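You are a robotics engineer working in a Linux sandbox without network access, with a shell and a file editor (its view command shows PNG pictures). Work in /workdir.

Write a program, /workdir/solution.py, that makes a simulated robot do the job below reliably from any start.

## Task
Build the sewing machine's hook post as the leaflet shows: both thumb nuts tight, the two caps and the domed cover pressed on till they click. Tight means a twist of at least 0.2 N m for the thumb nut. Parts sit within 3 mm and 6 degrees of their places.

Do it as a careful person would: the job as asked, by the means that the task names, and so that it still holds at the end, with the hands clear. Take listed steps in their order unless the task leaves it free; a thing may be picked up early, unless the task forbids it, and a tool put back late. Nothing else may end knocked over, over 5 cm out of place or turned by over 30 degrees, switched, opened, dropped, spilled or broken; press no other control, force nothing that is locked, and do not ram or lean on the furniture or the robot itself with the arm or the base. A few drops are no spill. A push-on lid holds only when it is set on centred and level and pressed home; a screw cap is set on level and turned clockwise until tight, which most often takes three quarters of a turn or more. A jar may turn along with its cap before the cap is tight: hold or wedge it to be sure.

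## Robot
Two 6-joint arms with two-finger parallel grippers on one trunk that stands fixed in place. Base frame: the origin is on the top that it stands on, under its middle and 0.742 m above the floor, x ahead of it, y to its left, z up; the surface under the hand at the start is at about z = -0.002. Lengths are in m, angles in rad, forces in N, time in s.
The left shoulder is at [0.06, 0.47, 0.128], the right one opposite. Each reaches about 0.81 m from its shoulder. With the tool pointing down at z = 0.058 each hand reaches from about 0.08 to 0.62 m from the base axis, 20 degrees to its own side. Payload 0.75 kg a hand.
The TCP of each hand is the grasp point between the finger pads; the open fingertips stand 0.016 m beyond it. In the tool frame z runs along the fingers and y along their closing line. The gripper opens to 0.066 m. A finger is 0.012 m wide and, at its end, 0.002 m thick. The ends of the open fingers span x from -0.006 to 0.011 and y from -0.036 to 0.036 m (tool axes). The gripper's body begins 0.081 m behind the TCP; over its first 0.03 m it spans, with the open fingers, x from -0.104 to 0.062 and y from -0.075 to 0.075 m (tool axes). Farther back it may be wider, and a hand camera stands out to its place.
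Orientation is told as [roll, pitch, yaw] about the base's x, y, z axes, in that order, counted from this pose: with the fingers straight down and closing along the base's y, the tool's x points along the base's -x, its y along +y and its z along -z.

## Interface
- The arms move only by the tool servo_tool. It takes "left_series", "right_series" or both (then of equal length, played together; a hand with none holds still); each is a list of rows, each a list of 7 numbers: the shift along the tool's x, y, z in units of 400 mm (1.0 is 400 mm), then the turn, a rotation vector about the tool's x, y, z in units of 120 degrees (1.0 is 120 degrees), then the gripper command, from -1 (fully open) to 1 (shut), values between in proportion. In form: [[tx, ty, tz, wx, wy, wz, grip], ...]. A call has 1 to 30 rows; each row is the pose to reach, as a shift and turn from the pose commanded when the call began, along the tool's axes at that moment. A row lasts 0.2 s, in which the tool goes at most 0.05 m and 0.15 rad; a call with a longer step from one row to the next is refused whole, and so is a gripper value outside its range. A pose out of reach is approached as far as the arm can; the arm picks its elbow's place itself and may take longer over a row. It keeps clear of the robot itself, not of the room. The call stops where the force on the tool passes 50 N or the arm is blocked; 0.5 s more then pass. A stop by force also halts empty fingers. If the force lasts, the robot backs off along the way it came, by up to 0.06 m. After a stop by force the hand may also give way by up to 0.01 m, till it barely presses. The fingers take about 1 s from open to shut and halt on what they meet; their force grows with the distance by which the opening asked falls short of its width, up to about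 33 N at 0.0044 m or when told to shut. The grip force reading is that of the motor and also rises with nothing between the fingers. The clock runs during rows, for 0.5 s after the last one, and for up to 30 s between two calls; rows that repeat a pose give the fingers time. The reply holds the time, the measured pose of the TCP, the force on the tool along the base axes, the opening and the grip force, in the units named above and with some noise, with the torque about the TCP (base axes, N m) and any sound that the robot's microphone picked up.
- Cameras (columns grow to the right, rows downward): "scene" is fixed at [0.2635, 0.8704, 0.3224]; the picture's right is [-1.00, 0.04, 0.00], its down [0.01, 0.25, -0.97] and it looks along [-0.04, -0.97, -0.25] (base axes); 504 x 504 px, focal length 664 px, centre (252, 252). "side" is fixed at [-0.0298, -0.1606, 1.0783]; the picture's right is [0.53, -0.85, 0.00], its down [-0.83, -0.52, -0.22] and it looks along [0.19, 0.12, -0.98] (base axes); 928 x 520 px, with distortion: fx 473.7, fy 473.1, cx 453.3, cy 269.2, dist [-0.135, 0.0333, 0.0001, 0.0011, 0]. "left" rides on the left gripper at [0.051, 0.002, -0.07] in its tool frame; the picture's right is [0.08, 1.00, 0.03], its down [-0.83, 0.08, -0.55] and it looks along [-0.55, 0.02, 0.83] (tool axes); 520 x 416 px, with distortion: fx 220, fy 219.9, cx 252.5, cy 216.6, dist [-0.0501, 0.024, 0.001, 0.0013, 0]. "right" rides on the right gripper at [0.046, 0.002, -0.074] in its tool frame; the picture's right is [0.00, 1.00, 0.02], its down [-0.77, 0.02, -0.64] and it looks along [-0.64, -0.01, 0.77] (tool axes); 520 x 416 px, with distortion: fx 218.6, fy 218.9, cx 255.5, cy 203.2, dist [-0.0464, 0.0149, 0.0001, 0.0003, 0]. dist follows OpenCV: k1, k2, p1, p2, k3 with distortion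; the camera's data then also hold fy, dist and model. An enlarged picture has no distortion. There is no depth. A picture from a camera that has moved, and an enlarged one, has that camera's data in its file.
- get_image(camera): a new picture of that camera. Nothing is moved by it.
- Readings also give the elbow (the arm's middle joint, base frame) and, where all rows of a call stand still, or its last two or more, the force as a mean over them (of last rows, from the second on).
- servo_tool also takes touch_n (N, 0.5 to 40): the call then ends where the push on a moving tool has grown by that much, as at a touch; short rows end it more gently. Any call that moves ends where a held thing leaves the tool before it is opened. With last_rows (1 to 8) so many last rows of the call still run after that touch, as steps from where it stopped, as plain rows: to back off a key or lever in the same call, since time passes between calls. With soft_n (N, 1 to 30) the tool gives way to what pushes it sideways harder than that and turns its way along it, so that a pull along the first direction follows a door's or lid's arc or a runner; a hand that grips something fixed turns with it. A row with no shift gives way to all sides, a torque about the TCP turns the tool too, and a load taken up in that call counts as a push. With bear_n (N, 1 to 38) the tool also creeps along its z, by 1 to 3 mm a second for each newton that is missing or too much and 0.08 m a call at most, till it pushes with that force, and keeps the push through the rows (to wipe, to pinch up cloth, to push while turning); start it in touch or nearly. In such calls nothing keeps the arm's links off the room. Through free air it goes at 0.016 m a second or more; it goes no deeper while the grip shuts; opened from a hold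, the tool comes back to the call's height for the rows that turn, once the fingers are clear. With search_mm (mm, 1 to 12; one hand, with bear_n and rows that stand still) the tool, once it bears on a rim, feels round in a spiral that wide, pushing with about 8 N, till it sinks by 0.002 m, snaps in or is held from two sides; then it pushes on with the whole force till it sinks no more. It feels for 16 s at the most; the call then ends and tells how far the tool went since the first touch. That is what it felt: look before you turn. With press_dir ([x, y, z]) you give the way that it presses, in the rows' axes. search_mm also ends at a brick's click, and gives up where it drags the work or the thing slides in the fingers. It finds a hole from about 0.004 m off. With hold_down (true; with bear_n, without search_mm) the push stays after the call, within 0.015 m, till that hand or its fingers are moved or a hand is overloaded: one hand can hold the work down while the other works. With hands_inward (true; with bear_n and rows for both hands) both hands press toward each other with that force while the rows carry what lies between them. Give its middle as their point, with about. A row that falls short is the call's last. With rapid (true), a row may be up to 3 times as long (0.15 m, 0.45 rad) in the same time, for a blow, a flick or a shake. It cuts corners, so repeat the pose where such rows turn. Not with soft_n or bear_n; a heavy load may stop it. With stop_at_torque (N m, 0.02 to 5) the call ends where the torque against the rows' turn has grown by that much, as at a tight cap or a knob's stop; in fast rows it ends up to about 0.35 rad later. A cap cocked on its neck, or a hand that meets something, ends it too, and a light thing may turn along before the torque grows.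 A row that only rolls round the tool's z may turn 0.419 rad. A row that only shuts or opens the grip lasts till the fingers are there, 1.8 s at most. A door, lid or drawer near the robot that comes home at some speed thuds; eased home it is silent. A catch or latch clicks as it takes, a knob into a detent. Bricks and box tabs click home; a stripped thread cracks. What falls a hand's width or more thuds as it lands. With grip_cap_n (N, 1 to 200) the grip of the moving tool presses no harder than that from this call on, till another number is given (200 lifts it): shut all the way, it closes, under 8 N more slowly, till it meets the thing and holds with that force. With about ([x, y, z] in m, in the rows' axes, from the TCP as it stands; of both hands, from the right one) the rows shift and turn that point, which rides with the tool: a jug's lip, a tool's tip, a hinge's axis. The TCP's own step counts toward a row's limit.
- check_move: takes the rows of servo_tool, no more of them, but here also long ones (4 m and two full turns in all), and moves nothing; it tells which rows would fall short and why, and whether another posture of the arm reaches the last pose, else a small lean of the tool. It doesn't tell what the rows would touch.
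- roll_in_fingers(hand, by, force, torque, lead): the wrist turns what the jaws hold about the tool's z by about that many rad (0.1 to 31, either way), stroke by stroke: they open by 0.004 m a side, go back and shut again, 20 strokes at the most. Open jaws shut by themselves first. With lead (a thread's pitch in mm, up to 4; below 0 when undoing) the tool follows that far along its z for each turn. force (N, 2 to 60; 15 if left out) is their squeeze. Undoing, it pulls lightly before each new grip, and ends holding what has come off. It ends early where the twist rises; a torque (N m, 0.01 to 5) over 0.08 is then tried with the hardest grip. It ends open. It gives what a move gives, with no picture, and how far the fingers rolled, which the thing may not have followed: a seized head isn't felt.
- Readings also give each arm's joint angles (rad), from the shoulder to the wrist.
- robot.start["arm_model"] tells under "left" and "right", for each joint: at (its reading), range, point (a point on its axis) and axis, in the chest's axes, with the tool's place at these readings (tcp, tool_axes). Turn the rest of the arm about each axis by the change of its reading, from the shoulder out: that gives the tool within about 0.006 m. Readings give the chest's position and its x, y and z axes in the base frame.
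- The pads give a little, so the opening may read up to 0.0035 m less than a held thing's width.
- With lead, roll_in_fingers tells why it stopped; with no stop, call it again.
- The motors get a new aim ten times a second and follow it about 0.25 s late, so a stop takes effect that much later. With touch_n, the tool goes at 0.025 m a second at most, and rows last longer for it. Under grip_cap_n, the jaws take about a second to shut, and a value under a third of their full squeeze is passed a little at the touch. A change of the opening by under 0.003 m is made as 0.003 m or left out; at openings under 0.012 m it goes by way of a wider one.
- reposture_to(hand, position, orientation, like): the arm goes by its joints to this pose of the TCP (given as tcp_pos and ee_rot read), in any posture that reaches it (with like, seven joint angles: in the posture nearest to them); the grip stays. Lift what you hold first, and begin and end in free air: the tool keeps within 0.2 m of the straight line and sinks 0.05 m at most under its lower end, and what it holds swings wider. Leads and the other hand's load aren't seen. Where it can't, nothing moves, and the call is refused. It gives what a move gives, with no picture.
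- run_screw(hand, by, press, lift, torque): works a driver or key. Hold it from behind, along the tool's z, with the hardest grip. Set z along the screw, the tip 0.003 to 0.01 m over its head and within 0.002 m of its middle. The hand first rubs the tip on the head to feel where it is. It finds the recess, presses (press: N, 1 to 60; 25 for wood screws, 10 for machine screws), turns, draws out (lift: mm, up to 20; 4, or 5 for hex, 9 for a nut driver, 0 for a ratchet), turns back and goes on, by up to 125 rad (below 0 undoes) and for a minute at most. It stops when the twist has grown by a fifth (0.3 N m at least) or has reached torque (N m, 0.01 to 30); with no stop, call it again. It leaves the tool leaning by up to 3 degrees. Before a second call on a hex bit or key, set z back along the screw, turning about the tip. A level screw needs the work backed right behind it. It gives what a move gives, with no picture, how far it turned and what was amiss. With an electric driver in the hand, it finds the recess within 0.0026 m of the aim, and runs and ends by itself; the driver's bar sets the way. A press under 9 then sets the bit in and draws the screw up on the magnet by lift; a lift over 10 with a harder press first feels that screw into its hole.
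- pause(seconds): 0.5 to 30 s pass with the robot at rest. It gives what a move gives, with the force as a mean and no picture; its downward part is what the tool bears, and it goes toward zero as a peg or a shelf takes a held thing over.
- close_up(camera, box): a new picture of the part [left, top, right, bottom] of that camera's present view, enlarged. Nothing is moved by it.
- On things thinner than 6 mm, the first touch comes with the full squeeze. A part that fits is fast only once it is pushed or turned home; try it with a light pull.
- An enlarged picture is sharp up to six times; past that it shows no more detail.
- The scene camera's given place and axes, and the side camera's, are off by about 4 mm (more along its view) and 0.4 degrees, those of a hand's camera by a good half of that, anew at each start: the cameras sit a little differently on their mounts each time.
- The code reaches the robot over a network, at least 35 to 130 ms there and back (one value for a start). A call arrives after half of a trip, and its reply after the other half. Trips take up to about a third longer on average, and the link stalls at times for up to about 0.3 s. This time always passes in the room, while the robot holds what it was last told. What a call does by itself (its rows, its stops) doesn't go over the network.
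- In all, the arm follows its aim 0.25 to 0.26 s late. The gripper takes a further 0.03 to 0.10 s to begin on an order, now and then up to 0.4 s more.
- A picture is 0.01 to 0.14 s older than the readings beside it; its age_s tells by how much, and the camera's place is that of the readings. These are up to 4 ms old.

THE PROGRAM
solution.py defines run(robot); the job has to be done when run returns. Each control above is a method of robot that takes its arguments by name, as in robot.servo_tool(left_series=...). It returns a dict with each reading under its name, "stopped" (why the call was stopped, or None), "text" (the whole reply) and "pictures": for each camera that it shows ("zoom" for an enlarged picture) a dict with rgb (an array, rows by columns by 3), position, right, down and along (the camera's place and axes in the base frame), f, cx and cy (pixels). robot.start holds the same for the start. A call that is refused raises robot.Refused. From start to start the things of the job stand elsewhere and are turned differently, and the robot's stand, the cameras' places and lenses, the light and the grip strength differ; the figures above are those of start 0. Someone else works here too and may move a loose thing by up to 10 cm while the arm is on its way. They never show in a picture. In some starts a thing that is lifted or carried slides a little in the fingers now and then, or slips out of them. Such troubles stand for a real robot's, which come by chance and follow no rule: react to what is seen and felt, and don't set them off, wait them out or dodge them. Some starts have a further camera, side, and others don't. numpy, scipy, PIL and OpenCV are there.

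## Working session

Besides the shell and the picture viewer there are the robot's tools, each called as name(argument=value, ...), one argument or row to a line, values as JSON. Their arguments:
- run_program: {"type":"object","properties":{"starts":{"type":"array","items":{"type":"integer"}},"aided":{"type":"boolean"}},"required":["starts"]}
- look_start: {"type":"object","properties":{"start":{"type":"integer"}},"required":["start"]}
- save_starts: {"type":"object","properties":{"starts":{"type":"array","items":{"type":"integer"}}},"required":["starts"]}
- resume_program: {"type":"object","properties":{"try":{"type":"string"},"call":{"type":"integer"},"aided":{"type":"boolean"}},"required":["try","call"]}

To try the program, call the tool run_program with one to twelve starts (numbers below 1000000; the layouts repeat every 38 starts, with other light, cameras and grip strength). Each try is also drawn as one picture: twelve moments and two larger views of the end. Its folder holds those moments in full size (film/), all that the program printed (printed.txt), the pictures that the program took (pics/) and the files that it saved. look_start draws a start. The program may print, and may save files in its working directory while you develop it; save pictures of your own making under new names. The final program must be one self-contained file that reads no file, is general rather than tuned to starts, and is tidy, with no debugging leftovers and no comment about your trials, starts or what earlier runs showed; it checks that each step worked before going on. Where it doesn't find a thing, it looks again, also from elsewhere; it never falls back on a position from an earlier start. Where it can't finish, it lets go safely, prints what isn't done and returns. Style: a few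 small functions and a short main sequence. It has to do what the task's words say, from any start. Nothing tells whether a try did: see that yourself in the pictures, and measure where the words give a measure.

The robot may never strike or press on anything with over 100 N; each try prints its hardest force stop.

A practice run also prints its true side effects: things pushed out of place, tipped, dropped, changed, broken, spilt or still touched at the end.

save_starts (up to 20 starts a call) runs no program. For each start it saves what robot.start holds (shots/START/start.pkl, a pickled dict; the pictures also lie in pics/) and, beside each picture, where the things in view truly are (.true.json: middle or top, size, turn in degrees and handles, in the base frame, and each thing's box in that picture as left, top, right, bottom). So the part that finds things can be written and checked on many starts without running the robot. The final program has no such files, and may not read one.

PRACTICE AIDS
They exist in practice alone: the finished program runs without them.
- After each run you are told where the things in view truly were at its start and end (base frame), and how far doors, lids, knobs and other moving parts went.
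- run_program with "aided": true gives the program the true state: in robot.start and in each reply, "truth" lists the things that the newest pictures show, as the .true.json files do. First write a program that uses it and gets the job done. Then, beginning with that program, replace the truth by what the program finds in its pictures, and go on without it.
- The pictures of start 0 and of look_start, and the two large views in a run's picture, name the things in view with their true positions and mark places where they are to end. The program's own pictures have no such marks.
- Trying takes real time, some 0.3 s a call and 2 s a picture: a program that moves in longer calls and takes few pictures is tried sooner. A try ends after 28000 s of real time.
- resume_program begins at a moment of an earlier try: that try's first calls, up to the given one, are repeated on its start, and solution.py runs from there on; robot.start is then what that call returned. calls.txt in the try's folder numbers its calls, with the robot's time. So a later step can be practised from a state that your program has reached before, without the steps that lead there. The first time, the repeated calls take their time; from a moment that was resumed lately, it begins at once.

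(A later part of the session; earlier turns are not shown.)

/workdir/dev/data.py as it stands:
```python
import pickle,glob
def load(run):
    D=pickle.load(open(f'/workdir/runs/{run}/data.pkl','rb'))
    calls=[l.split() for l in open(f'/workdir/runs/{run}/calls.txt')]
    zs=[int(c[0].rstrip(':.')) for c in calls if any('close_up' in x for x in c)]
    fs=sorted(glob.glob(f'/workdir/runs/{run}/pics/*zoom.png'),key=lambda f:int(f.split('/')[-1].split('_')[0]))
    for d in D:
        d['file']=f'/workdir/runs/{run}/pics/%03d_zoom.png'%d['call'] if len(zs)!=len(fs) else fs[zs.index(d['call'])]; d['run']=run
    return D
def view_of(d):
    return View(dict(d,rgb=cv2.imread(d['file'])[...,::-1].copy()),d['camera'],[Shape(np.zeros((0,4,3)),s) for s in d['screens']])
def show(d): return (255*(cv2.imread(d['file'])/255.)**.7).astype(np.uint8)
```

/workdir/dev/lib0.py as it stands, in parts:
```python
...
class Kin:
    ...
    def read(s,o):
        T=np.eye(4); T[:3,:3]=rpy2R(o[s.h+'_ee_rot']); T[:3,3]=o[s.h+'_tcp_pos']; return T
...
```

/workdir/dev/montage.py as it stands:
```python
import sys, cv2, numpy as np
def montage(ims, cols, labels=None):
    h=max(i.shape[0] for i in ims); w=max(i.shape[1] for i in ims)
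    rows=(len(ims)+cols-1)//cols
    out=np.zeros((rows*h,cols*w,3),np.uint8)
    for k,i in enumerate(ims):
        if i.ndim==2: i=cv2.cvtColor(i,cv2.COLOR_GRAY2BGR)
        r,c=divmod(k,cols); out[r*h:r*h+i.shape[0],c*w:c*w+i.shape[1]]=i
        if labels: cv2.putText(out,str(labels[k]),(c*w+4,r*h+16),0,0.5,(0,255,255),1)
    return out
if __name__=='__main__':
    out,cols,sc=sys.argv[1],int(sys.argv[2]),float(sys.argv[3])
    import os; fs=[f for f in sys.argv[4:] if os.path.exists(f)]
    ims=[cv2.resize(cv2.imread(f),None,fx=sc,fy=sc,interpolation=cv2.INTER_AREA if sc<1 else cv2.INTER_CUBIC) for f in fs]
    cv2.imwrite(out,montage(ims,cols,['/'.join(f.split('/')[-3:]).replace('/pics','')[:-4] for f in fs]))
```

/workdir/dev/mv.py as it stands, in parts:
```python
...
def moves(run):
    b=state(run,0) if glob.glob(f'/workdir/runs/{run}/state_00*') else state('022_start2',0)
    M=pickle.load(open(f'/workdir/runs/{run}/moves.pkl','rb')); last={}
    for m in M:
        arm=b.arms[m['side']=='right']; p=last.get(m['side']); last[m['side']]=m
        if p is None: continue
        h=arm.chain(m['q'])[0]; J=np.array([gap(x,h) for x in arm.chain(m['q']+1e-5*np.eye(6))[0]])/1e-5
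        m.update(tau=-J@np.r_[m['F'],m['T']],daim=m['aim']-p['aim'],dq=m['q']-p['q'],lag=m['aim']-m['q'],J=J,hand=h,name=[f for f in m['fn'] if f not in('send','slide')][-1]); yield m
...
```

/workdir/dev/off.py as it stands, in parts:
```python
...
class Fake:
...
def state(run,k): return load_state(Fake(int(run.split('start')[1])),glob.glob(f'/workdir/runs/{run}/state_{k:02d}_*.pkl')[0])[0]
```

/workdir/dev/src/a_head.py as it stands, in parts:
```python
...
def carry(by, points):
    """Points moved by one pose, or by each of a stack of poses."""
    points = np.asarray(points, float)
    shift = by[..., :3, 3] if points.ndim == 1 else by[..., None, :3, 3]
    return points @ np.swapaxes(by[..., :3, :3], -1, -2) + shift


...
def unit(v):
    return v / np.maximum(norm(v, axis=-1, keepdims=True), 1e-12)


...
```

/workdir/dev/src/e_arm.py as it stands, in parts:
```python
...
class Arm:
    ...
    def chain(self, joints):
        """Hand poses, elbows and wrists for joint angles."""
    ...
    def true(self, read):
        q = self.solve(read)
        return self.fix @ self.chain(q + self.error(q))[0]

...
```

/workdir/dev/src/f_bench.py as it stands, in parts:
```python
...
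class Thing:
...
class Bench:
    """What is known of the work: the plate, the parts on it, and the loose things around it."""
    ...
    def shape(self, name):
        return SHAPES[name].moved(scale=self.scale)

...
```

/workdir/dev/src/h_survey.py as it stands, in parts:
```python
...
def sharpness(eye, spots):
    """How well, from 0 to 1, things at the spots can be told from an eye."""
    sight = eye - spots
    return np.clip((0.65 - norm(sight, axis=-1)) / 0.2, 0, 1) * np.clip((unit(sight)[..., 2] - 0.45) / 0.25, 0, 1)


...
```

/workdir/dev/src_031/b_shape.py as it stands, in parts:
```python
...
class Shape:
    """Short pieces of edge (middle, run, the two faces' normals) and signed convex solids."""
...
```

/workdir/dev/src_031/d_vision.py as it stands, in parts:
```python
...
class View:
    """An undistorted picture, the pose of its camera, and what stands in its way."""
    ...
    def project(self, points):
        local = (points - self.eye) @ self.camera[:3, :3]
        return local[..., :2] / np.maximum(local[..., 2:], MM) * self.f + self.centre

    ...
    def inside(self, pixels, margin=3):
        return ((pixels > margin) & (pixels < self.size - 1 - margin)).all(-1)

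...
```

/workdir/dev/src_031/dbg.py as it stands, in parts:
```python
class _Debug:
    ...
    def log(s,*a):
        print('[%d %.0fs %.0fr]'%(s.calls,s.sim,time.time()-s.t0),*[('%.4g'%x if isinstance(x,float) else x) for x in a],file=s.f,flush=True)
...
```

View /tmp/m.png

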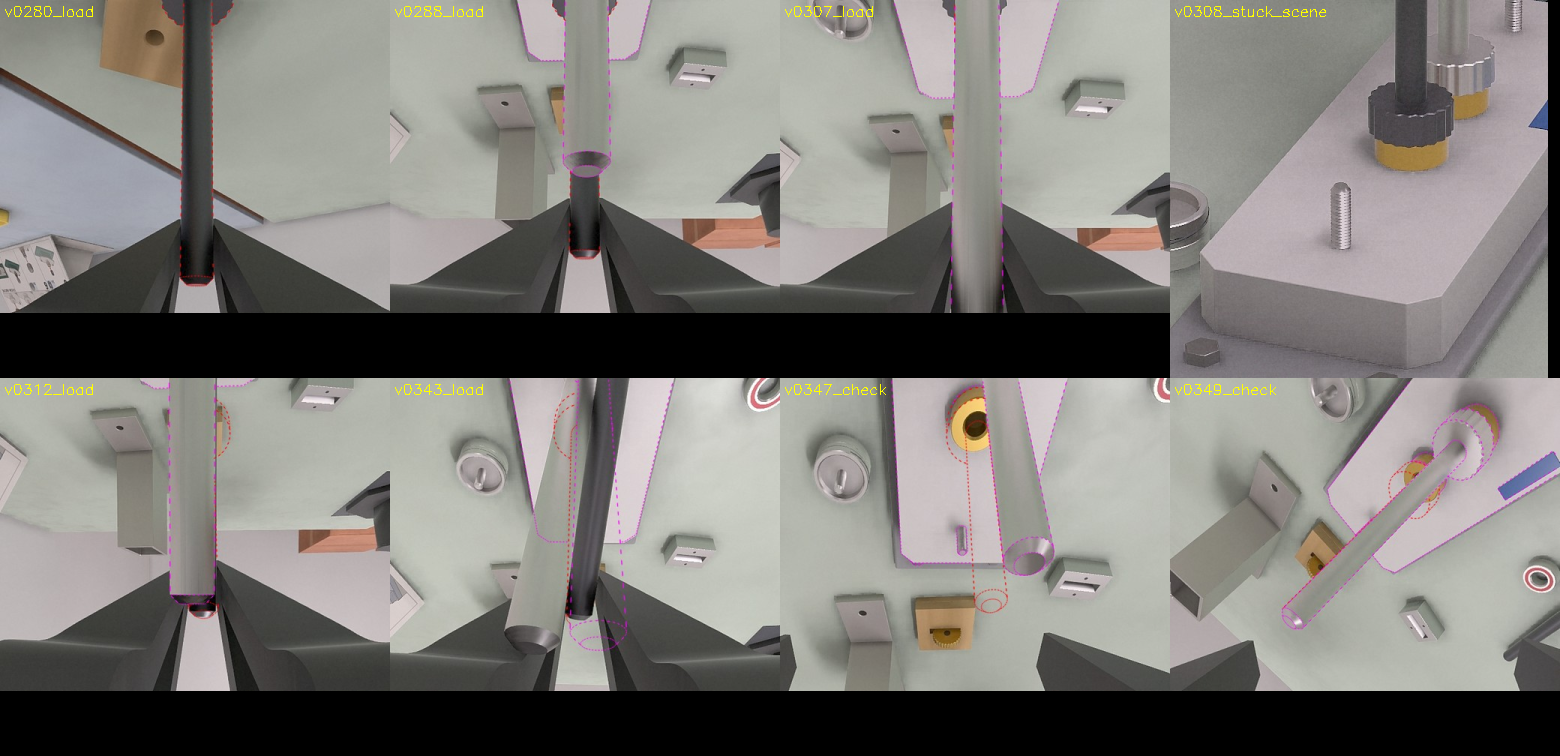

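View /tmp/m2.png

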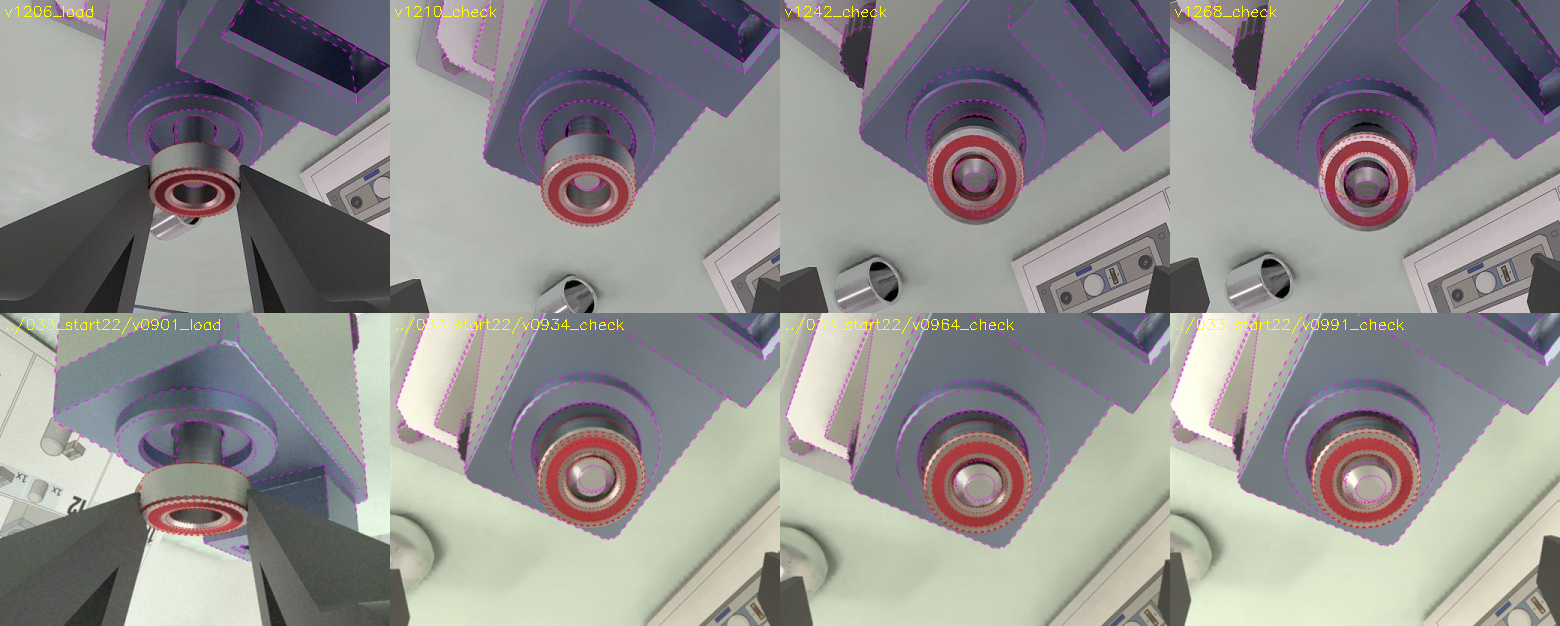

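```bash
cd /workdir; for r in $(ls runs | grep -E "^0(2[0-9]|3)"); do if grep -q "plan bearing" runs/$r/log.txt 2>/dev/null; then echo -n "$r "; dev/sk $r 8 | sed -E 's/tip z[^]]*\] [0-9.]+//; s/ (pre|w)[0-9./]+//g; s/ [AL]\([^)]*\)//g; s/\(-?[0-9],-?[0-9]\)//g; s/plan bearing [0-9.]+ via . [a-z]+ . lean//; s/plan press [0-9.]+ ./P/; s/<pressed[^>]*>//' | tr -d '\n' | tr -s ' ' | cut -c1-300; echo; fi; done | tail -42
```

```text
031_start20 890 -15 18.6:1 13.2:2 11.9:3 11.8:8 11.3:8 10.3:9 10.1:12 10.2:17 =9.6 @919 C(0.85 9.9)923 P 0 C(0.86 10.6) 14.3:0 10.0:2 9.8:8 9.7:13 9.5:14 9.6:14 9.5:19 8.1:21 6.1:25 0.3:27 -0.0:45 C(0.86 1.0)

031_start8 822 0 19.8:3 15.6:1 15.0:1 13.1:11 10.9:12 10.8:9 10.7:14 9.2:15 4.8:18 =11.7 @853 C(0.88 11.7)857 P 0 C(0.88 11.6) 15.4:2 12.2:3 10.8:3 10.6:13 10.5:13 10.4:16 8.9:21 8.3:23 3.7:25 -0.3:34 -0.4:45 C(0.86 1.3)

032_start1 882 -15 19.4:1 16.8:3 13.8:2 12.9:7 13.0:3 12.8:8 11.4:10 9.5:14 =9.5 @917 C(0.89 10.2)921 P -15 C(0.86 9.5) 11.6:0 11.9:2 9.4:5 9.3:6 9.1:10 8.6:10 8.3:15 7.9:19 2.4:18 -0.3:23 -0.2:36 -0.2:38 -0.3:37 -0.4:42 C(0.87 0.8)

032_start14 957 -30 17.6:3 13.8:3 12.3:2 11.8:6 9.6:3 8.1:5 6.2:8 3.8:5 2.8:14 2.7:17 =2.9 @991 C(0.87 3.2)995 P -15 C(0.86 4.0) 7.8:3 5.4:2 3.7:2 3.2:3 2.9:4 2.0:3 0.7:8 0.3:13 0.3:14 0.4:17 0.4:29 0.5:31 0.5:35 0.6:37 0.7:38 0.8:42 C(0.88 0.8)

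032_start16 975 -15 19.0:4 16.8:3 13.8:4 12.2:7 11.0:11 10.1:11 9.9:11 9.5:18 =10.5 @1008 C(0.84 10.6)1012 P -15 C(0.85 10.4) 14.5:3 11.8:4 10.5:4 10.4:11 10.3:13 9.6:14 8.5:16 8.4:19 8.3:24 8.1:28 7.9:32 7.3:35 6.5:40 0.6:35 <stopped in row 7 (right hand): the force on the tool passed its limit at 50 N (t> C(0

032_start17 890 -15 16.8:-2 16.8:1 14.2:2 12.1:3 11.9:4 11.8:9 11.5:16 =11.7 @927 C(0.86 11.8)931 P 0 C(0.88 11.8) 16.0:1 12.7:3 11.6:5 11.4:14 11.4:11 9.8:17 9.7:20 7.3:25 1.8:25 -0.1:29 -0.1:41 C(0.83 0.8)

032_start2 818 -45 18.9:3 15.4:1 12.2:1 11.5:4 11.5:9 11.4:8 11.2:9 9.8:10 9.5:14 8.8:16 =10.0 @856 C(0.83 10.3)860 P -15 C(0.82 10.6) 12.7:2 11.5:4 11.2:8 11.1:8 11.0:11 10.8:13 9.7:22 9.6:24 9.3:34 8.5:36 8.1:37 7.3:36 0.6:36 <stopped in row 8 (left hand): the force on the tool passed its limit at 54 N (th> 

032_start3 1117 30 17.0:0 13.7:3 12.4:4 12.2:8 11.8:7 9.3:7 6.9:9 1.9:11 2.0:16 =2.3 @1151 C(0.83 2.4)1155 P -15 C(0.82 1.3) 4.4:0 1.9:3 1.4:2 -0.1:9 -0.3:9 -0.3:12 -0.4:14 -0.8:19 -0.7:26 -0.8:31 -0.9:34 -0.9:42 C(0.85 0.5)

032_start4 928 -15 19.0:2 16.4:2 13.6:3 12.9:7 12.8:7 12.5:8 12.4:13 9.8:17 =10.6 @955 C(0.86 10.8)959 P 0 C(0.87 11.3) 13.7:2 11.2:8 11.0:10 10.9:10 10.9:11 10.8:16 9.5:21 7.0:26 0.5:25 0.4:37 <stopped in row 8 (right hand): the force on the tool passed its limit at 50 N (t> C(0.86 1.0)

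032_start5 831 -15 19.0:3 17.2:2 13.4:2 13.0:4 11.3:9 11.1:7 11.0:11 9.7:13 5.7:18 =5.3 @873 C(0.89 5.8)877 P -15 C(0.89 5.7) 7.2:-3 8.4:2 5.3:2 5.0:9 5.1:6 4.7:7 4.5:16 2.4:20 0.6:19 -0.2:31 -0.2:28 -0.3:37 -0.3:40 C(0.87 0.8)

032_start6 855 -30 18.0:-4 19.2:1 14.8:0 12.0:-1 12.1:6 11.9:4 11.9:5 10.6:10 10.5:13 =10.3 @899 C(0.86 10.8)903 P 0 C(0.87 10.9) 14.4:3 11.2:3 10.6:6 10.4:12 10.3:13 10.1:16 8.7:21 5.4:25 2.2:26 0.3:32 0.2:44 C(0.91 0.8)

032_start7 1071 -30 18.0:3 14.9:3 13.3:2 13.3:6 13.3:9 12.9:7 12.8:12 12.7:14 10.6:15 9.3:25 =9.2 @1104 C(0.83 9.3)1108 P -15 C(0.85 9.7) 13.4:1 12.4:1 10.0:4 9.9:6 9.9:6 9.7:9 9.6:12 9.4:17 9.2:18 8.6:23 8.8:25 8.6:33 2.3:31 0.6:44 C(0.85 0.8)

033_start21 867 -15 17.1:2 14.0:3 13.0:7 13.0:10 12.9:10 11.2:10 11.0:15 =11.0 @897 C(0.87 10.6)901 P -15 C(0.87 10.8) 12.4:3 10.2:8 10.5:11 10.2:10 10.2:15 8.7:17 7.9:20 6.6:23 0.6:23 0.4:30 0.5:33 0.5:36 0.5:42 C(0.87 0.5)

033_start22 859 -45 18.7:0 20.0:2 17.8:2 14.0:1 13.0:2 12.8:6 12.8:6 12.9:10 12.9:11 12.8:15 =12.8 @901 C(0.81 13.1)905 P -15 C(0.87 13.5) 17.4:2 14.6:2 13.7:2 13.6:5 13.5:5 13.4:8 13.3:10 11.2:12 11.0:22 10.1:24 9.9:28 9.7:35 9.1:34 8.8:38 8.2:40 C(0.68 9.3)934 P -15 C(0.86 9.3) 11.7:2 10.3:1 8.8:7 8.8:7 8.7:1

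033_start23 900 15 16.8:-3 16.1:2 15.2:3 12.3:3 12.1:11 12.0:11 10.7:13 =10.9 @933 C(0.86 11.1)937 P 0 C(0.87 11.2) 13.9:3 11.4:2 10.4:1 10.4:10 10.0:6 9.9:13 8.6:21 8.5:24 5.1:20 0.2:26 -0.2:41 C(0.85 1.4)

033_start25 843 -30 17.9:3 12.5:2 12.1:8 12.1:5 12.0:7 11.9:9 11.4:10 10.3:16 =10.0 @877 C(0.85 10.9)881 P -15 C(0.86 10.6) 12.2:1 10.1:2 10.1:2 10.0:6 9.9:6 10.0:12 10.1:13 8.5:16 8.4:19 8.2:27 8.1:34 8.0:34 7.9:38 7.0:40 C(0.91 7.7)912 P -15 C(0.91 7.6) 11.8:1 7.3:0 7.2:4 7.0:11 7.0:11 7.0:12 6.9:16 7.2:19 7.

033_start26 770 -30 17.2:-3 17.1:2 14.4:2 12.1:1 12.1:7 12.2:7 10.4:9 8.7:14 =8.5 @804 C(0.85 9.1)808 P -15 C(0.85 9.4) 12.1:-3 12.2:-1 10.6:3 9.3:8 9.2:8 9.1:14 8.0:13 7.6:17 7.4:21 6.9:27 0.3:32 0.3:38 C(0.87 0.9)

033_start27 927 -15 19.2:0 18.8:1 14.4:3 13.0:10 12.9:8 12.6:10 10.9:14 =10.8 @956 C(0.85 11.0)960 P -15 C(0.84 11.1) 15.1:3 12.4:2 11.3:5 10.9:11 10.7:13 9.8:11 9.2:18 8.9:21 8.6:25 6.6:26 0.0:28 -0.1:43 C(0.86 0.7)

033_start28 1166 -30 15.8:0 16.4:1 13.3:0 11.9:2 11.9:4 11.7:8 11.6:11 11.4:15 =11.2 @1206 C(0.84 11.5)1210 P -30 C(0.83 11.6) 15.1:0 15.2:2 12.4:2 12.4:4 12.2:6 12.4:8 10.6:11 10.2:16 10.3:18 10.3:20 10.2:26 10.0:32 9.9:34 9.9:39 C(0.43 6.6)1242 P -30 C(0.41 7.0) 11.3:0 11.8:3 11.2:8 11.1:8 11.0:14 11.1:14 10.

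033_start29 806 -15 16.6:1 16.1:3 11.8:4 11.8:6 10.9:12 10.0:13 9.9:13 =10.5 @838 C(0.87 10.6)842 P -15 C(0.86 10.6) 13.9:1 10.1:2 10.2:2 9.9:6 9.8:5 9.8:8 9.7:9 9.1:13 8.1:18 7.8:22 7.8:26 7.8:33 7.7:35 7.6:35 7.5:40 C(0.66 8.9)871 P -15 C(0.83 9.3) 13.7:3 10.1:4 7.9:3 7.9:9 7.8:10 7.8:13 7.5:14 7.5:19 7.5:19 

033_start33 832 -30 16.7:2 16.0:1 14.4:2 12.2:5 11.9:8 10.9:8 10.9:11 10.3:15 =10.2 @867 C(0.85 10.2)871 P -30 C(0.83 10.2) 14.5:-1 12.8:0 11.9:0 11.6:3 11.5:4 11.5:6 11.4:8 11.4:11 10.0:14 9.9:18 9.9:20 9.8:25 9.6:29 9.7:29 8.9:29 1.6:33 <stopped in row 7 (left hand): the force on the tool passed its limit at 
```

```bash
cd /workdir && for r in $(ls runs | grep -E "^0(1[5-9]|2[0-9])"); do if grep -q "plan bearing" runs/$r/log.txt 2>/dev/null; then echo -n "$r "; dev/sk $r 8 | sed -E 's/tip z[^]]*\] [0-9.]+//; s/ (pre|w)[0-9./]+//g; s/ A\([^)]*\)//g; s/\(-?[0-9],-?[0-9]\)//g; s/plan bearing [0-9.]+ via . [a-z]+ . lean//; s/plan press [0-9.]+ ./P/; s/<pressed[^>]*>//' | tr -d '\n' | tr -s ' ' | cut -c1-420; fi; done | tail -12; dev/qs CHECK '03[0-3]*'; dev/qs pre '03[0-3]*'
```

```text
022_start2 1459 -30 17.9:2 12.8:2 12.3:2 12.3:2 12.2:1 12.2:5 12.1:5 12.1:9 =12.2 @1502 16.2:0 12.8:-4 12.3:6 11.2:4 11.2:6 11.4:10 11.2:6 9.4:10 7.3:12 L(0.81 x-2.4 z-2.0 r124) =10.0 @1520 L(0.77 x0.1 z-0.5 r75) 16.8:0 16.1:-2 13.6:0 12.2:1 12.2:-2 11.0:-4 11.0:2 10.8:2 10.4:3 9.3:10 9.1:13 7.8:15 7.7:18 L(0.80 x-3.1 z-0.1 r-34) =10.0 @1547 15.7:0 10.2:-1 9.8:8 9.7:8 9.4:7 9.3:8 9.2:8 8.9:11 8.8:14 9.1:14 9.1:19 8.9:24 =9.8 @1
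027_start11 842 -15 16.1:3 14.4:3 12.6:3 12.4:10 12.1:14 =11.8 @875 17.2:0 15.2:0 12.5:4 12.4:10 12.4:5 =12.0 @893 15.9:-1 15.5:1 12.9:1 12.6:3 12.5:6 =11.8 @907 16.8:-2 16.8:1 16.7:1 13.4:1 12.5:3 11.0:11 10.8:12 8.3:17 3.6:16 2.1:28 =2.5 @932 C(0.89 2.6) C(0.86 2.2)
027_start15 951 -30 16.1:3 13.6:6 13.6:9 13.5:3 13.5:7 13.3:7 11.8:9 11.4:17 =11.1 @990 17.9:-6 17.9:1 11.5:2 11.5:7 11.5:9 11.4:4 11.5:7 11.4:8 11.3:10 11.1:16 =10.7 @1008 18.5:2 14.1:2 10.9:7 11.2:6 11.1:8 11.1:6 11.1:7 11.1:7 11.0:10 10.9:14 10.7:18 =10.5 @1026 17.9:-1 15.2:3 13.9:3 11.0:6 10.9:5 10.9:7 10.8:9 10.6:13 10.3:14 10.0:17 9.9:16 9.0:21 =8.9 @1047 17.3:-6 16.2:2 10.0:2 9.5:4 9.4:4 9.4:2 9.4:8 9.3:11 9.2:8 9.1:12 9.
027_start18 962 -15 L(0.83 x-0.4 z1.1 r-20) 17.3:2 13.0:2 12.6:9 12.6:10 12.5:11 =12.2 @992 17.1:-1 14.6:3 12.7:-1 12.4:10 12.5:11 =12.0 @1016 15.1:-2 15.1:0 12.3:5 =12.5 @1029 16.5:-2 16.5:0 15.0:3 13.0:8 =14.4 @1042 15.0:0 14.9:2 12.4:6 12.2:4 12.2:5 =12.7 @1062 15.5:-5 15.5:0 15.1:2 14.8:3 13.0:5 =15.2 @1083 16.3:1 15.3:2 13.6:2 13.2:3 13.0:4 12.3:6 10.8:9 8.0:11 4.6:15 1.2:19 1.1:23 1.0:32 =1.1 @1108 C(0.84 1.5)
027_start2 918 -45 L(0.91 x-0.4 z1.6 r-9) 17.2:0 18.9:1 15.3:0 11.8:2 11.6:3 11.6:4 11.4:7 11.1:8 L(0.84 x0.1 z-0.2 r-61) =11.8 @957 17.4:-4 14.1:-2 15.3:1 12.1:1 11.9:6 =11.7 @969 15.5:2 15.9:1 11.9:0 11.8:3 11.7:3 11.2:9 10.4:8 9.9:12 7.9:11 5.9:16 3.4:17 3.3:25 L(0.83 x-5.3 z-3.4 r-65) =9.8 @988 L(0.75 x0.2 z-0.0 r-30) 17.6:-3 17.7:0 14.7:3 12.6:-1 10.2:-1 10.2:10 10.1:3 10.1:10 9.8:12 9.7:14 9.5:17 9.5:22 =9.9 @1007 16.9:-2
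027_start21 886 -15 16.1:3 13.5:4 12.6:9 12.5:12 11.2:9 11.2:11 10.2:16 =10.1 @914 15.6:-1 15.8:-1 11.9:0 9.8:7 9.7:5 9.8:8 9.6:10 9.4:14 =9.3 @934 17.3:-2 17.3:2 14.6:0 11.6:0 9.8:1 9.3:8 9.1:9 9.3:14 9.3:17 =9.5 @952 18.2:1 18.1:4 15.0:4 12.0:3 9.5:0 9.4:7 9.4:5 9.3:10 9.2:17 4.2:16 3.0:21 2.9:28 =3.3 @972 C(0.86 3.2) C(0.85 3.1) C(0.91 3.4) C(0.84 2.8) !!986 the bearing is not seated 988 -30 L(0.70 x0.2 z-0.1 r-49) 17.4:19 17
027_start3 1093 15 <(row 3: the arm would meet the robot's body; short by 0.004 > !!1098 the hand was stopped short 1100 -15 14.2:2 11.5:4 11.4:3 9.4:8 7.0:8 5.5:8 2.6:8 2.5:12 =3.3 @1135 C(0.84 3.4) C(0.81 2.7) C(0.84 2.8) C(0.84 2.5) !!1150 the bearing is not seated 1152 -15 16.6:8 15.2:8 12.5:8 8.2:10 7.0:9 3.6:9 1.8:10 1.8:10 1.8:11 1.7:14 1.6:24 =2.1 @1193 C(0.76 2.1)
027_start32 917 15 16.5:1 14.8:1 12.4:5 11.6:6 8.8:7 6.9:9 3.8:9 2.3:14 =2.6 @952 C(0.87 2.6) C(0.78 2.1)
028_start2 029_start15 951 -15 L(0.85 x0.3 z1.6 r12) 18.2:3 15.8:4 12.8:7 12.7:12 12.3:12 11.1:14 11.1:17 =11.2 @994 C(0.85 11.7)998 P -15 C(0.86 11.7) 14.3:3 12.3:3 11.6:7 11.5:9 11.5:12 11.4:14 10.7:22 9.9:23 9.8:31 6.8:28 2.6:30 0.6:41 C(0.87 1.0) <ABSENT> C(0.18 -5.6)
bearing              n=137 q [0.41 0.81 0.85 0.91] xy 1.4 z [ 0.4  7.7 13.5]
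bearing ABSENT       n=  7 q [0.26 0.28 0.38 0.49] xy 1.6 z [-2.6 -0.7  1.2]
bobbin               n= 36 q [0.18 0.44 0.76 0.87] xy 2.2 z [-1.9 -0.7  1.4]
bobbin ABSENT        n=  7 q [0.37 0.49 0.65 0.71] xy 1.1 z [-5.5 -4.2  2.3]
bobbin cap           n= 30 q [0.75 0.78 0.82 0.89] xy 1.1 z [0.4 1.1 2. ]
bobbin cap ABSENT    n=  7 q [0.23 0.23 0.28 0.41] xy 0.6 z [-3.2  0.4  1.5]
bush                 n= 72 q [0.68 0.73 0.77 0.86] xy 1.8 z [-0.8  0.1  1.1]
bush ABSENT          n=  8 q [0.06 0.1  0.15 0.23] xy 0.3 z [-5.8  0.8  3.7]
column               n= 36 q [0.69 0.72 0.76 0.83] xy 2.2 z [-2.  -1.  -0.5]
column ABSENT        n=  8 q [0.13 0.13 0.18 0.28] xy 0.6 z [-11.1  -0.8   2.5]
dome                 n=  6 q [0.64 0.67 0.77 0.82] xy 0.9 z [1.9 2.4 3.2]
dome ABSENT          n=  6 q [0.16 0.17 0.2  0.26] xy 0.3 z [-4.4  1.   2.5]
head plate           n= 34 q [0.64 0.69 0.76 0.85] xy 1.7 z [-1.4 -0.4  0.3]
head plate ABSENT    n=  7 q [0.   0.15 0.28 0.51] xy 0.5 z [-3.1  0.   0. ]
hook                 n= 33 q [0.68 0.73 0.77 0.83] xy 1.1 z [-0.5 -0.2  0.5]
hook ABSENT          n=  7 q [0.16 0.17 0.21 0.27] xy 1.3 z [-5.8 -3.3  1.6]
long shaft           n= 36 q [0.54 0.64 0.7  0.93] xy 1.3 z [-0.2  1.2  1.8]
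long shaft ABSENT    n=  8 q [0.12 0.14 0.18 0.28] xy 0.6 z [-7.3  0.9  2.9]
needle cap           n=  8 q [0.75 0.77 0.82 0.86] xy 1.0 z [-0.9 -0.4 -0.1]
needle cap ABSENT    n=  6 q [0.24 0.28 0.35 0.41] xy 0.9 z [-4.7 -3.2  0.8]
nut                  n=567 q [0.25 0.54 0.61 0.9 ] xy 1.8 z [-0.2  3.5  9.3]
nut ABSENT           n= 15 q [0.   0.   0.   0.13] xy 0.2 z [-1.1  0.   0. ]
short shaft          n= 37 q [0.35 0.62 0.68 0.88] xy 1.4 z [-1.6 -0.5  2.2]
short shaft ABSENT   n=  8 q [0.1  0.11 0.17 0.29] xy 1.2 z [-4.3 -0.6  2. ]
wheel                n= 34 q [0.52 0.69 0.75 0.92] xy 2.0 z [-0.9  0.4  2.6]
wheel ABSENT         n=  6 q [0.16 0.17 0.22 0.84] xy 0.9 z [-2.1 -0.2  3.9]
bearing              n= 67 q [0.35 0.82 0.86 0.91] xy 7.1 z [-0.8  0.2  3.7]
bearing ABSENT       n=  7 q [0.4  0.67 0.86 0.9 ] xy 3.6 z [-0.   0.8  1.1]
bobbin               n= 59 q [0.68 0.75 0.8  0.87] xy 4.8 z [-2.5  0.6  4.4]
bobbin ABSENT        n=  7 q [0.72 0.75 0.8  0.83] xy 5.4 z [0.3 1.6 2.8]
bobbin cap           n= 60 q [0.16 0.81 0.86 0.94] xy 16.4 z [-1.1  0.3  4. ]
bobbin cap ABSENT    n=  7 q [0.09 0.54 0.85 0.93] xy 18.6 z [-0.8  1.   2.6]
bush                 n=145 q [0.03 0.77 0.81 0.91] xy 23.7 z [-1.4  0.1  4.7]
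bush ABSENT          n=  8 q [0.71 0.75 0.81 0.91] xy 6.4 z [0.6 1.6 2.4]
column               n= 66 q [0.69 0.73 0.78 0.9 ] xy 4.5 z [-2.   0.2  2.5]
column ABSENT        n=  8 q [0.7  0.7  0.75 0.8 ] xy 4.3 z [-1.8  0.3  1. ]
dome                 n= 59 q [0.59 0.67 0.75 0.84] xy 6.7 z [-2.4  0.1  4.1]
dome ABSENT          n=  6 q [0.07 0.36 0.71 0.8 ] xy 16.0 z [-0.8  0.6  1.8]
head plate           n= 71 q [0.65 0.7  0.76 0.8 ] xy 4.2 z [-1.1  0.1  3.7]
head plate ABSENT    n=  7 q [0.71 0.72 0.75 0.78] xy 2.6 z [-1.2  0.2  2.6]
hook                 n= 71 q [0.72 0.78 0.83 0.88] xy 5.2 z [-0.7  0.1  4.4]
hook ABSENT          n=  7 q [0.68 0.74 0.81 0.85] xy 3.2 z [-0.2  1.4  2.4]
long shaft           n= 66 q [0.54 0.64 0.72 0.96] xy 6.2 z [-1.   0.1  5. ]
long shaft ABSENT    n=  8 q [0.61 0.62 0.77 0.87] xy 4.2 z [0.4 3.  4.9]
needle cap           n= 56 q [0.73 0.78 0.86 0.92] xy 3.0 z [-2.6 -0.   2.9]
needle cap ABSENT    n=  6 q [0.77 0.78 0.82 0.91] xy 2.0 z [-1.7  0.7  1.3]
nut                  n=145 q [0.06 0.53 0.57 0.72] xy 17.2 z [-1.9  0.5  7.5]
nut ABSENT           n= 15 q [0.08 0.54 0.57 0.63] xy 16.6 z [0.2 3.4 4.8]
short shaft          n= 64 q [0.64 0.67 0.72 0.94] xy 5.7 z [-1.1  0.1  4.9]
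short shaft ABSENT   n=  8 q [0.65 0.65 0.73 0.88] xy 4.4 z [0.5 3.  4.9]
wheel                n= 58 q [0.65 0.76 0.86 0.95] xy 8.1 z [-2.   0.4  3. ]
wheel ABSENT         n=  6 q [0.73 0.76 0.8  0.87] xy 1.9 z [-1.6  1.2  2.7]
```

```bash
cd /workdir && cat dev/off.py && python3 - <<'E'
import re,glob,pickle
exec(open('dev/off.py').read())
np.set_printoptions(precision=1,suppress=True,linewidth=200)
num=lambda s:[float(x) for x in re.findall(r'-?\d+\.?\d*(?:e[-+]\d+)?',s)]
for run in '033_start22 033_start25 033_start28 033_start29 033_start33 032_start16 032_start2 032_start7 032_start6'.split():
    b=state(run,8); M={m['call']:m for m in pickle.load(open(f'runs/{run}/moves.pkl','rb'))}; k=-1; out=''; F=[]
    for l in open(f'runs/{run}/log.txt'):
        m=re.match(r'\[(\d+) \S+ \S+\] +(\S+)(.*)',l)
        if not m: continue
        c,tag,r=m.groups(); c=int(c)
        if tag=='STEP': k=int(r)
        if k!=8: continue
        mv=M[max(x for x in M if x<=c)]; arm=b.arms[mv['side']=='right']; H=arm.true(arm.chain(mv['q'])[0]); ax=np.array([unit(H[:3,i]*[1,1,0]) for i in (0,1)]); v=num(r)
        if tag=='plan' and 'press' in r: out+=' P%d'%v[2]
        if tag=='CHECK': n=np.cross(-np.array(v[5:8]),Z); out+=' C(%.1f q%.2f n%s)'%(v[4],v[0],(ax@n).round().astype(int))
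        if tag=='sink': F=[ax@v[6:9],v[8],-ax@v[:3]]
        if tag=='pressed': out+=' F%s d%s'%(F[0].round().astype(int),F[2])
    print(run,out[:640])
E
```

```text
"""offline: exec this; bench=state(run,k)"""
import glob,sys
for f in ['a_head','dbg']+[p.split('/')[-1][:-3] for p in sorted(glob.glob('/workdir/dev/src/[b-y]_*.py'))]: exec(compile(open(f'/workdir/dev/src/{f}.py').read(),f,'exec'))
exec(open('/workdir/dev/data.py').read()); sys.path.insert(0,'/workdir/dev')
from montage import montage
np.set_printoptions(precision=2,suppress=True,linewidth=200); DBG.f=sys.stdout; DBG.pic=lambda *a,**k:0
class Fake:
    def __init__(s,n): s.start=pickle.load(open(f'/workdir/shots/{n%38}/start.pkl','rb'))
def state(run,k): return load_state(Fake(int(run.split('start')[1])),glob.glob(f'/workdir/runs/{run}/state_{k:02d}_*.pkl')[0])[0]
033_start22  C(13.1 q0.81 n[0 0]) P-15 C(13.5 q0.87 n[1 0]) F[ 7 -2] d[ 2.1 -0.7] C(9.3 q0.68 n[3 0]) P-15 C(9.3 q0.86 n[9 0]) F[-15   1] d[ 0.8 -0.9] C(7.8 q0.88 n[8 0]) P-15 C(7.7 q0.89 n[8 0]) F[-11   3] d[ 1.3 -1. ] C(5.7 q0.87 n[8 0]) P-15 C(5.8 q0.87 n[8 0]) F[-25   4] d[-0.5 -0.2] C(3.6 q0.86 n[-1  0]) C(3.7 q0.83 n[ 1 -1]) C(3.9 q0.74 n[-1  2]) C(3.3 q0.73 n[1 2]) P-15 C(4.2 q0.86 n[-2  0]) F[-19   2] d[ 0.3 -1.4] C(4.1 q0.87 n[-1  0]) C(3.6 q0.78 n[ 0 -1]) C(4.2 q0.82 n[0 1]) C(4.0 q0.84 n[ 1 -1]) P-15 C(4.0 q0.87 n[-1  0]) F[-16   1] d[-0.3 -1.7] C(2.7 q0.86 n[-6  0]) C(2.9 q0.76 n[4 5]) C(2.8 q0.80 n[-3  6]) C(2.9 q0.83 n[ 5 -3]) P-1
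033_start25  C(10.9 q0.85 n[0 0]) P-15 C(10.6 q0.86 n[1 0]) F[-11  -1] d[ 1.4 -0.5] C(7.7 q0.91 n[7 0]) P-15 C(7.6 q0.91 n[8 0]) F[-13   0] d[0.4 0.1] C(0.7 q0.88 n[0 0])
033_start28  C(11.5 q0.84 n[0 0]) P-30 C(11.6 q0.83 n[0 0]) F[-1  1] d[1.6 0.8] C(6.6 q0.43 n[-1  1]) P-30 C(7.0 q0.41 n[2 0]) F[-2  0] d[2.7 0.3] C(2.2 q0.43 n[-2  0])
033_start29  C(10.6 q0.87 n[0 0]) P-15 C(10.6 q0.86 n[0 0]) F[4 0] d[ 2.3 -0.3] C(8.9 q0.66 n[2 1]) P-15 C(9.3 q0.83 n[10  1]) F[-8 -2] d[ 1.3 -0.8] C(0.8 q0.86 n[0 0])
033_start33  C(10.2 q0.85 n[0 0]) P-30 C(10.2 q0.83 n[0 0]) F[-1  2] d[2.8 2.5] C(0.5 q0.86 n[1 0])
032_start16  C(10.6 q0.84 n[0 0]) P-15 C(10.4 q0.85 n[0 0]) F[-1  1] d[3.3 0.3] C(0.4 q0.85 n[0 0])
032_start2  C(10.3 q0.83 n[1 0]) P-15 C(10.6 q0.82 n[ 0 -1]) F[-4  1] d[ 2.1 -0.8] C(0.8 q0.82 n[1 0])
032_start7  C(9.3 q0.83 n[-2  0]) P-15 C(9.7 q0.85 n[2 2]) F[-2 -1] d[ 1.8 -0.5] C(0.8 q0.85 n[0 0])
032_start6  C(10.8 q0.86 n[-1  0]) P0 C(10.9 q0.87 n[-1  0]) F[ 2 -3] d[-0.6  0.4] C(0.8 q0.91 n[0 0])
```

```bash
cd /workdir && python3 - <<'E'
import re,glob,pickle,os
exec(open('dev/off.py').read())
np.set_printoptions(precision=1,suppress=True,linewidth=200)
num=lambda s:[float(x) for x in re.findall(r'-?\d+\.?\d*(?:e[-+]\d+)?',s)]
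R=[]
for d in sorted(glob.glob('runs/03[0-3]_*')):
    run=d[5:]
    if not glob.glob(d+'/state_09*') or not os.path.exists(d+'/moves.pkl'): continue
    b=state(run,8); M={m['call']:m for m in pickle.load(open(f'runs/{run}/moves.pkl','rb'))}; k=-1; first=True
    for l in open(f'runs/{run}/log.txt'):
        m=re.match(r'\[(\d+) \S+ \S+\] +(\S+)(.*)',l)
        if not m: continue
        c,tag,r=m.groups(); c=int(c)
        if tag=='STEP': k=int(r)
        if k!=8: continue
        v=num(r)
        if tag=='plan' and 'press' in r: lean=v[2]; S=[]
        elif tag=='plan': S=[]
        if tag=='sink':
            mv=M[max(x for x in M if x<=c)]; arm=b.arms[mv['side']=='right']; H=arm.true(arm.chain(mv['q'])[0]); out=unit((H[:3,3]-arm.shoulder)*[1,1,0])
            S.append([out@v[6:9],v[8],-out@v[:3]])
        if tag=='pressed' and first:
            first=False; S=np.array(S); R.append([lean,mv['q'][2],out@H[:3,0],S[0,0],S[-3:,0].mean(),S[-3:,1].mean(),S[-3:,2].mean(),S[:,2].sum()*.6])
print('lean bend x.out F0 Frad Fz d corr'); print(np.array(sorted(R)))
E
```

```text
lean bend x.out F0 Frad Fz d corr
[[-30.    1.2  -0.9   6.3  -1.   31.   -2.7 -12.7]
 [-30.    1.2  -0.9   0.2   0.6  35.6  -2.   -7.6]
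 [-30.    1.3  -0.9  -2.5   1.5  38.9  -2.6  -6.4]
 [-15.    1.   -1.    5.3   0.1  40.9  -1.9  -7.6]
 [-15.    1.   -1.   11.9   4.3  36.1  -1.3  -6. ]
 [-15.    1.   -1.   14.1   1.9  39.5  -1.6  -9.3]
 [-15.    1.   -1.   13.1   9.   41.3  -1.3  -6.9]
 [-15.    1.   -1.    1.6   3.3  39.1  -1.2  -2.8]
 [-15.    1.   -1.   -4.1   1.8  39.3  -0.6  -0.8]
 [-15.    1.1  -1.   -4.9   5.8  32.8  -2.2  -2.8]
 [-15.    1.1  -1.   11.4   2.2  36.5  -1.9  -8.6]
 [-15.    1.1  -1.    9.8  -3.3  37.1  -2.2 -11.2]
 [-15.    1.1  -1.    5.6   5.   37.3  -2.2  -5.3]
 [-15.    1.1  -1.   -5.5  12.3  35.5  -0.1   1.3]
 [-15.    1.1  -1.    2.8   7.8  37.5  -0.4  -0.1]
 [-15.    1.1  -1.    1.6   8.2  35.7  -1.5  -3. ]
 [-15.    1.1  -1.   -4.1  12.8  36.   -0.4   3. ]
 [-15.    1.1  -1.    1.8   6.5  33.   -1.2  -2.3]
 [-15.    1.2  -1.   11.1  11.3  37.6  -1.4  -4.9]
 [-15.    1.2  -1.    3.8   5.1  36.7  -1.6  -3.2]
 [-15.    1.2  -1.   -2.2   3.4  32.1  -1.5  -2.8]
 [-15.    1.2  -1.   11.7  -7.   37.8  -2.4 -13.1]
 [-15.    1.3  -1.    1.4   4.5  36.5  -2.2  -3.3]
 [-15.    1.3  -1.    2.    5.9  40.5  -0.6  -1.4]
 [  0.    1.    0.7   4.8   2.9  29.4  -0.1   1.6]
 [  0.    1.    0.8   6.2   5.2  33.1  -0.8  -0.6]
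 [  0.    1.1   0.7  -2.6  -0.1  31.9  -0.7   0.6]
 [  0.    1.1   0.7  -1.3   1.7  32.8  -0.5   0.7]
 [  0.    1.1   0.6   2.7   2.2  29.8  -0.7   0.4]
 [  0.    1.2   0.6  -1.5   6.1  32.9  -0.4   0.4]
 [  0.    1.2   0.7   1.3   3.8  35.3  -0.6   0.8]
 [  0.    1.2   0.7   0.2  -1.9  37.3  -1.1   0.4]
 [  0.    1.2   0.7  -0.6   3.4  32.1   0.1   1.7]
 [  0.    1.2   0.7   2.3   4.2  34.5  -0.9   0.9]]
```

```bash
cd /workdir && cat dev/data.py; cat > dev/t_pano.py <<'E'
"""exec after off.py: pano(run,i)->(bench,view,meta)"""
def pano(run,i):
    d=pickle.load(open(f'/workdir/runs/{run}/pano{i}.pkl','rb')); rgb=np.ascontiguousarray(cv2.imread(f'/workdir/runs/{run}/pano{i}.png')[...,::-1])
    v=View(dict(rgb=rgb,f=d['f'],cx=d['cx'],cy=d['cy']),d['camera'],[Shape(np.zeros((0,4,3)),s) for s in d['screens']])
    b=Bench(Fake(int(run.split('start')[1]))); b.scale=d['scale']; b.origin=d['origin']; b.leaflet=Shape(np.zeros((0,4,3)),d['leaflet'])
    b.loose=[Thing(n,b.shape(n),p) for n,p in d['known'][1:]]; b.built=[Thing('plate',b.shape('plate'),b.origin,b.origin)]
    return b,v,d
E
python3 - <<'E'
exec(open('dev/off.py').read()); exec(open('dev/t_pano.py').read())
P=np.array([.54,-.267,-.003]); ims=[];L=[]
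for i in range(1,25):
    b,v,d=pano('033_start31',i); u=v.project(P)
    if v.inside(u,30):
        x,y=u.astype(int); ims.append(cv2.resize(cv2.getRectSubPix(v.rgb,(130,130),(int(x),int(y)))[...,::-1],None,fx=1.5,fy=1.5)); L.append('%d s%.1f'%(i,sharpness(v.eye,P)))
print(d['names'],[(n,(p[:3,3]*1e3).round()) for n,p in d['known'] if norm(p[:2,3]-P[:2])<.12])
for n,p,vo in d['hunches']:
    if norm(p[:2,3]-P[:2])<.03 or n=='bearing': print(n,(p[:3,3]*1e3).round(),[(i+1,float(x)) for i,x in enumerate(vo) if x])
print(carry(inv(b.origin),P),carry(inv(b.origin),b.leaflet.corners))
cv2.imwrite('/tmp/m.png',montage(ims,8,L))
E
```

```text
import pickle,glob
def load(run):
    D=pickle.load(open(f'/workdir/runs/{run}/data.pkl','rb'))
    calls=[l.split() for l in open(f'/workdir/runs/{run}/calls.txt')]
    zs=[int(c[0].rstrip(':.')) for c in calls if any('close_up' in x for x in c)]
    fs=sorted(glob.glob(f'/workdir/runs/{run}/pics/*zoom.png'),key=lambda f:int(f.split('/')[-1].split('_')[0]))
    for d in D:
        d['file']=f'/workdir/runs/{run}/pics/%03d_zoom.png'%d['call'] if len(zs)!=len(fs) else fs[zs.index(d['call'])]; d['run']=run
    return D
def view_of(d):
    return View(dict(d,rgb=cv2.imread(d['file'])[...,::-1].copy()),d['camera'],[Shape(np.zeros((0,4,3)),s) for s in d['screens']])
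def show(d): return (255*(cv2.imread(d['file'])/255.)**.7).astype(np.uint8)
['bearing'] [('long shaft', array([ 474., -249.,   -4.])), ('shaft block', array([ 469., -208.,  -10.]))]
bearing [ 538. -265.  -11.] [(1, -0.01), (2, 0.02), (8, 0.01), (11, 0.02), (16, -0.02), (19, -0.06), (22, -0.08), (24, 0.05)]
bearing [ 374. -282.    2.] [(1, -0.08), (2, -0.08), (5, -0.08), (8, -0.08), (9, -0.08), (15, -0.08), (16, 0.07), (19, -0.08), (24, -0.08)]
bearing [175. 557.   2.] [(4, -0.08), (7, -0.08), (10, -0.08), (14, -0.08), (20, -0.01)]
bearing [ 152. -604.    2.] [(15, -0.08), (18, -0.08), (23, 0.07)]
bearing [ 394. -138.    1.] [(1, -0.08), (2, -0.08), (3, -0.08), (5, -0.08), (8, -0.08), (9, -0.08), (11, -0.08), (16, 0.06), (19, -0.08), (24, 0.07)]
[0.34 0.18 0.01] [[-0.23  0.17 -0.01]
 [-0.23  0.38  0.28]
 [-0.23  0.38  0.  ]
 [ 0.23  0.17 -0.01]
 [ 0.23  0.38  0.28]
 [ 0.23  0.38  0.  ]]
```

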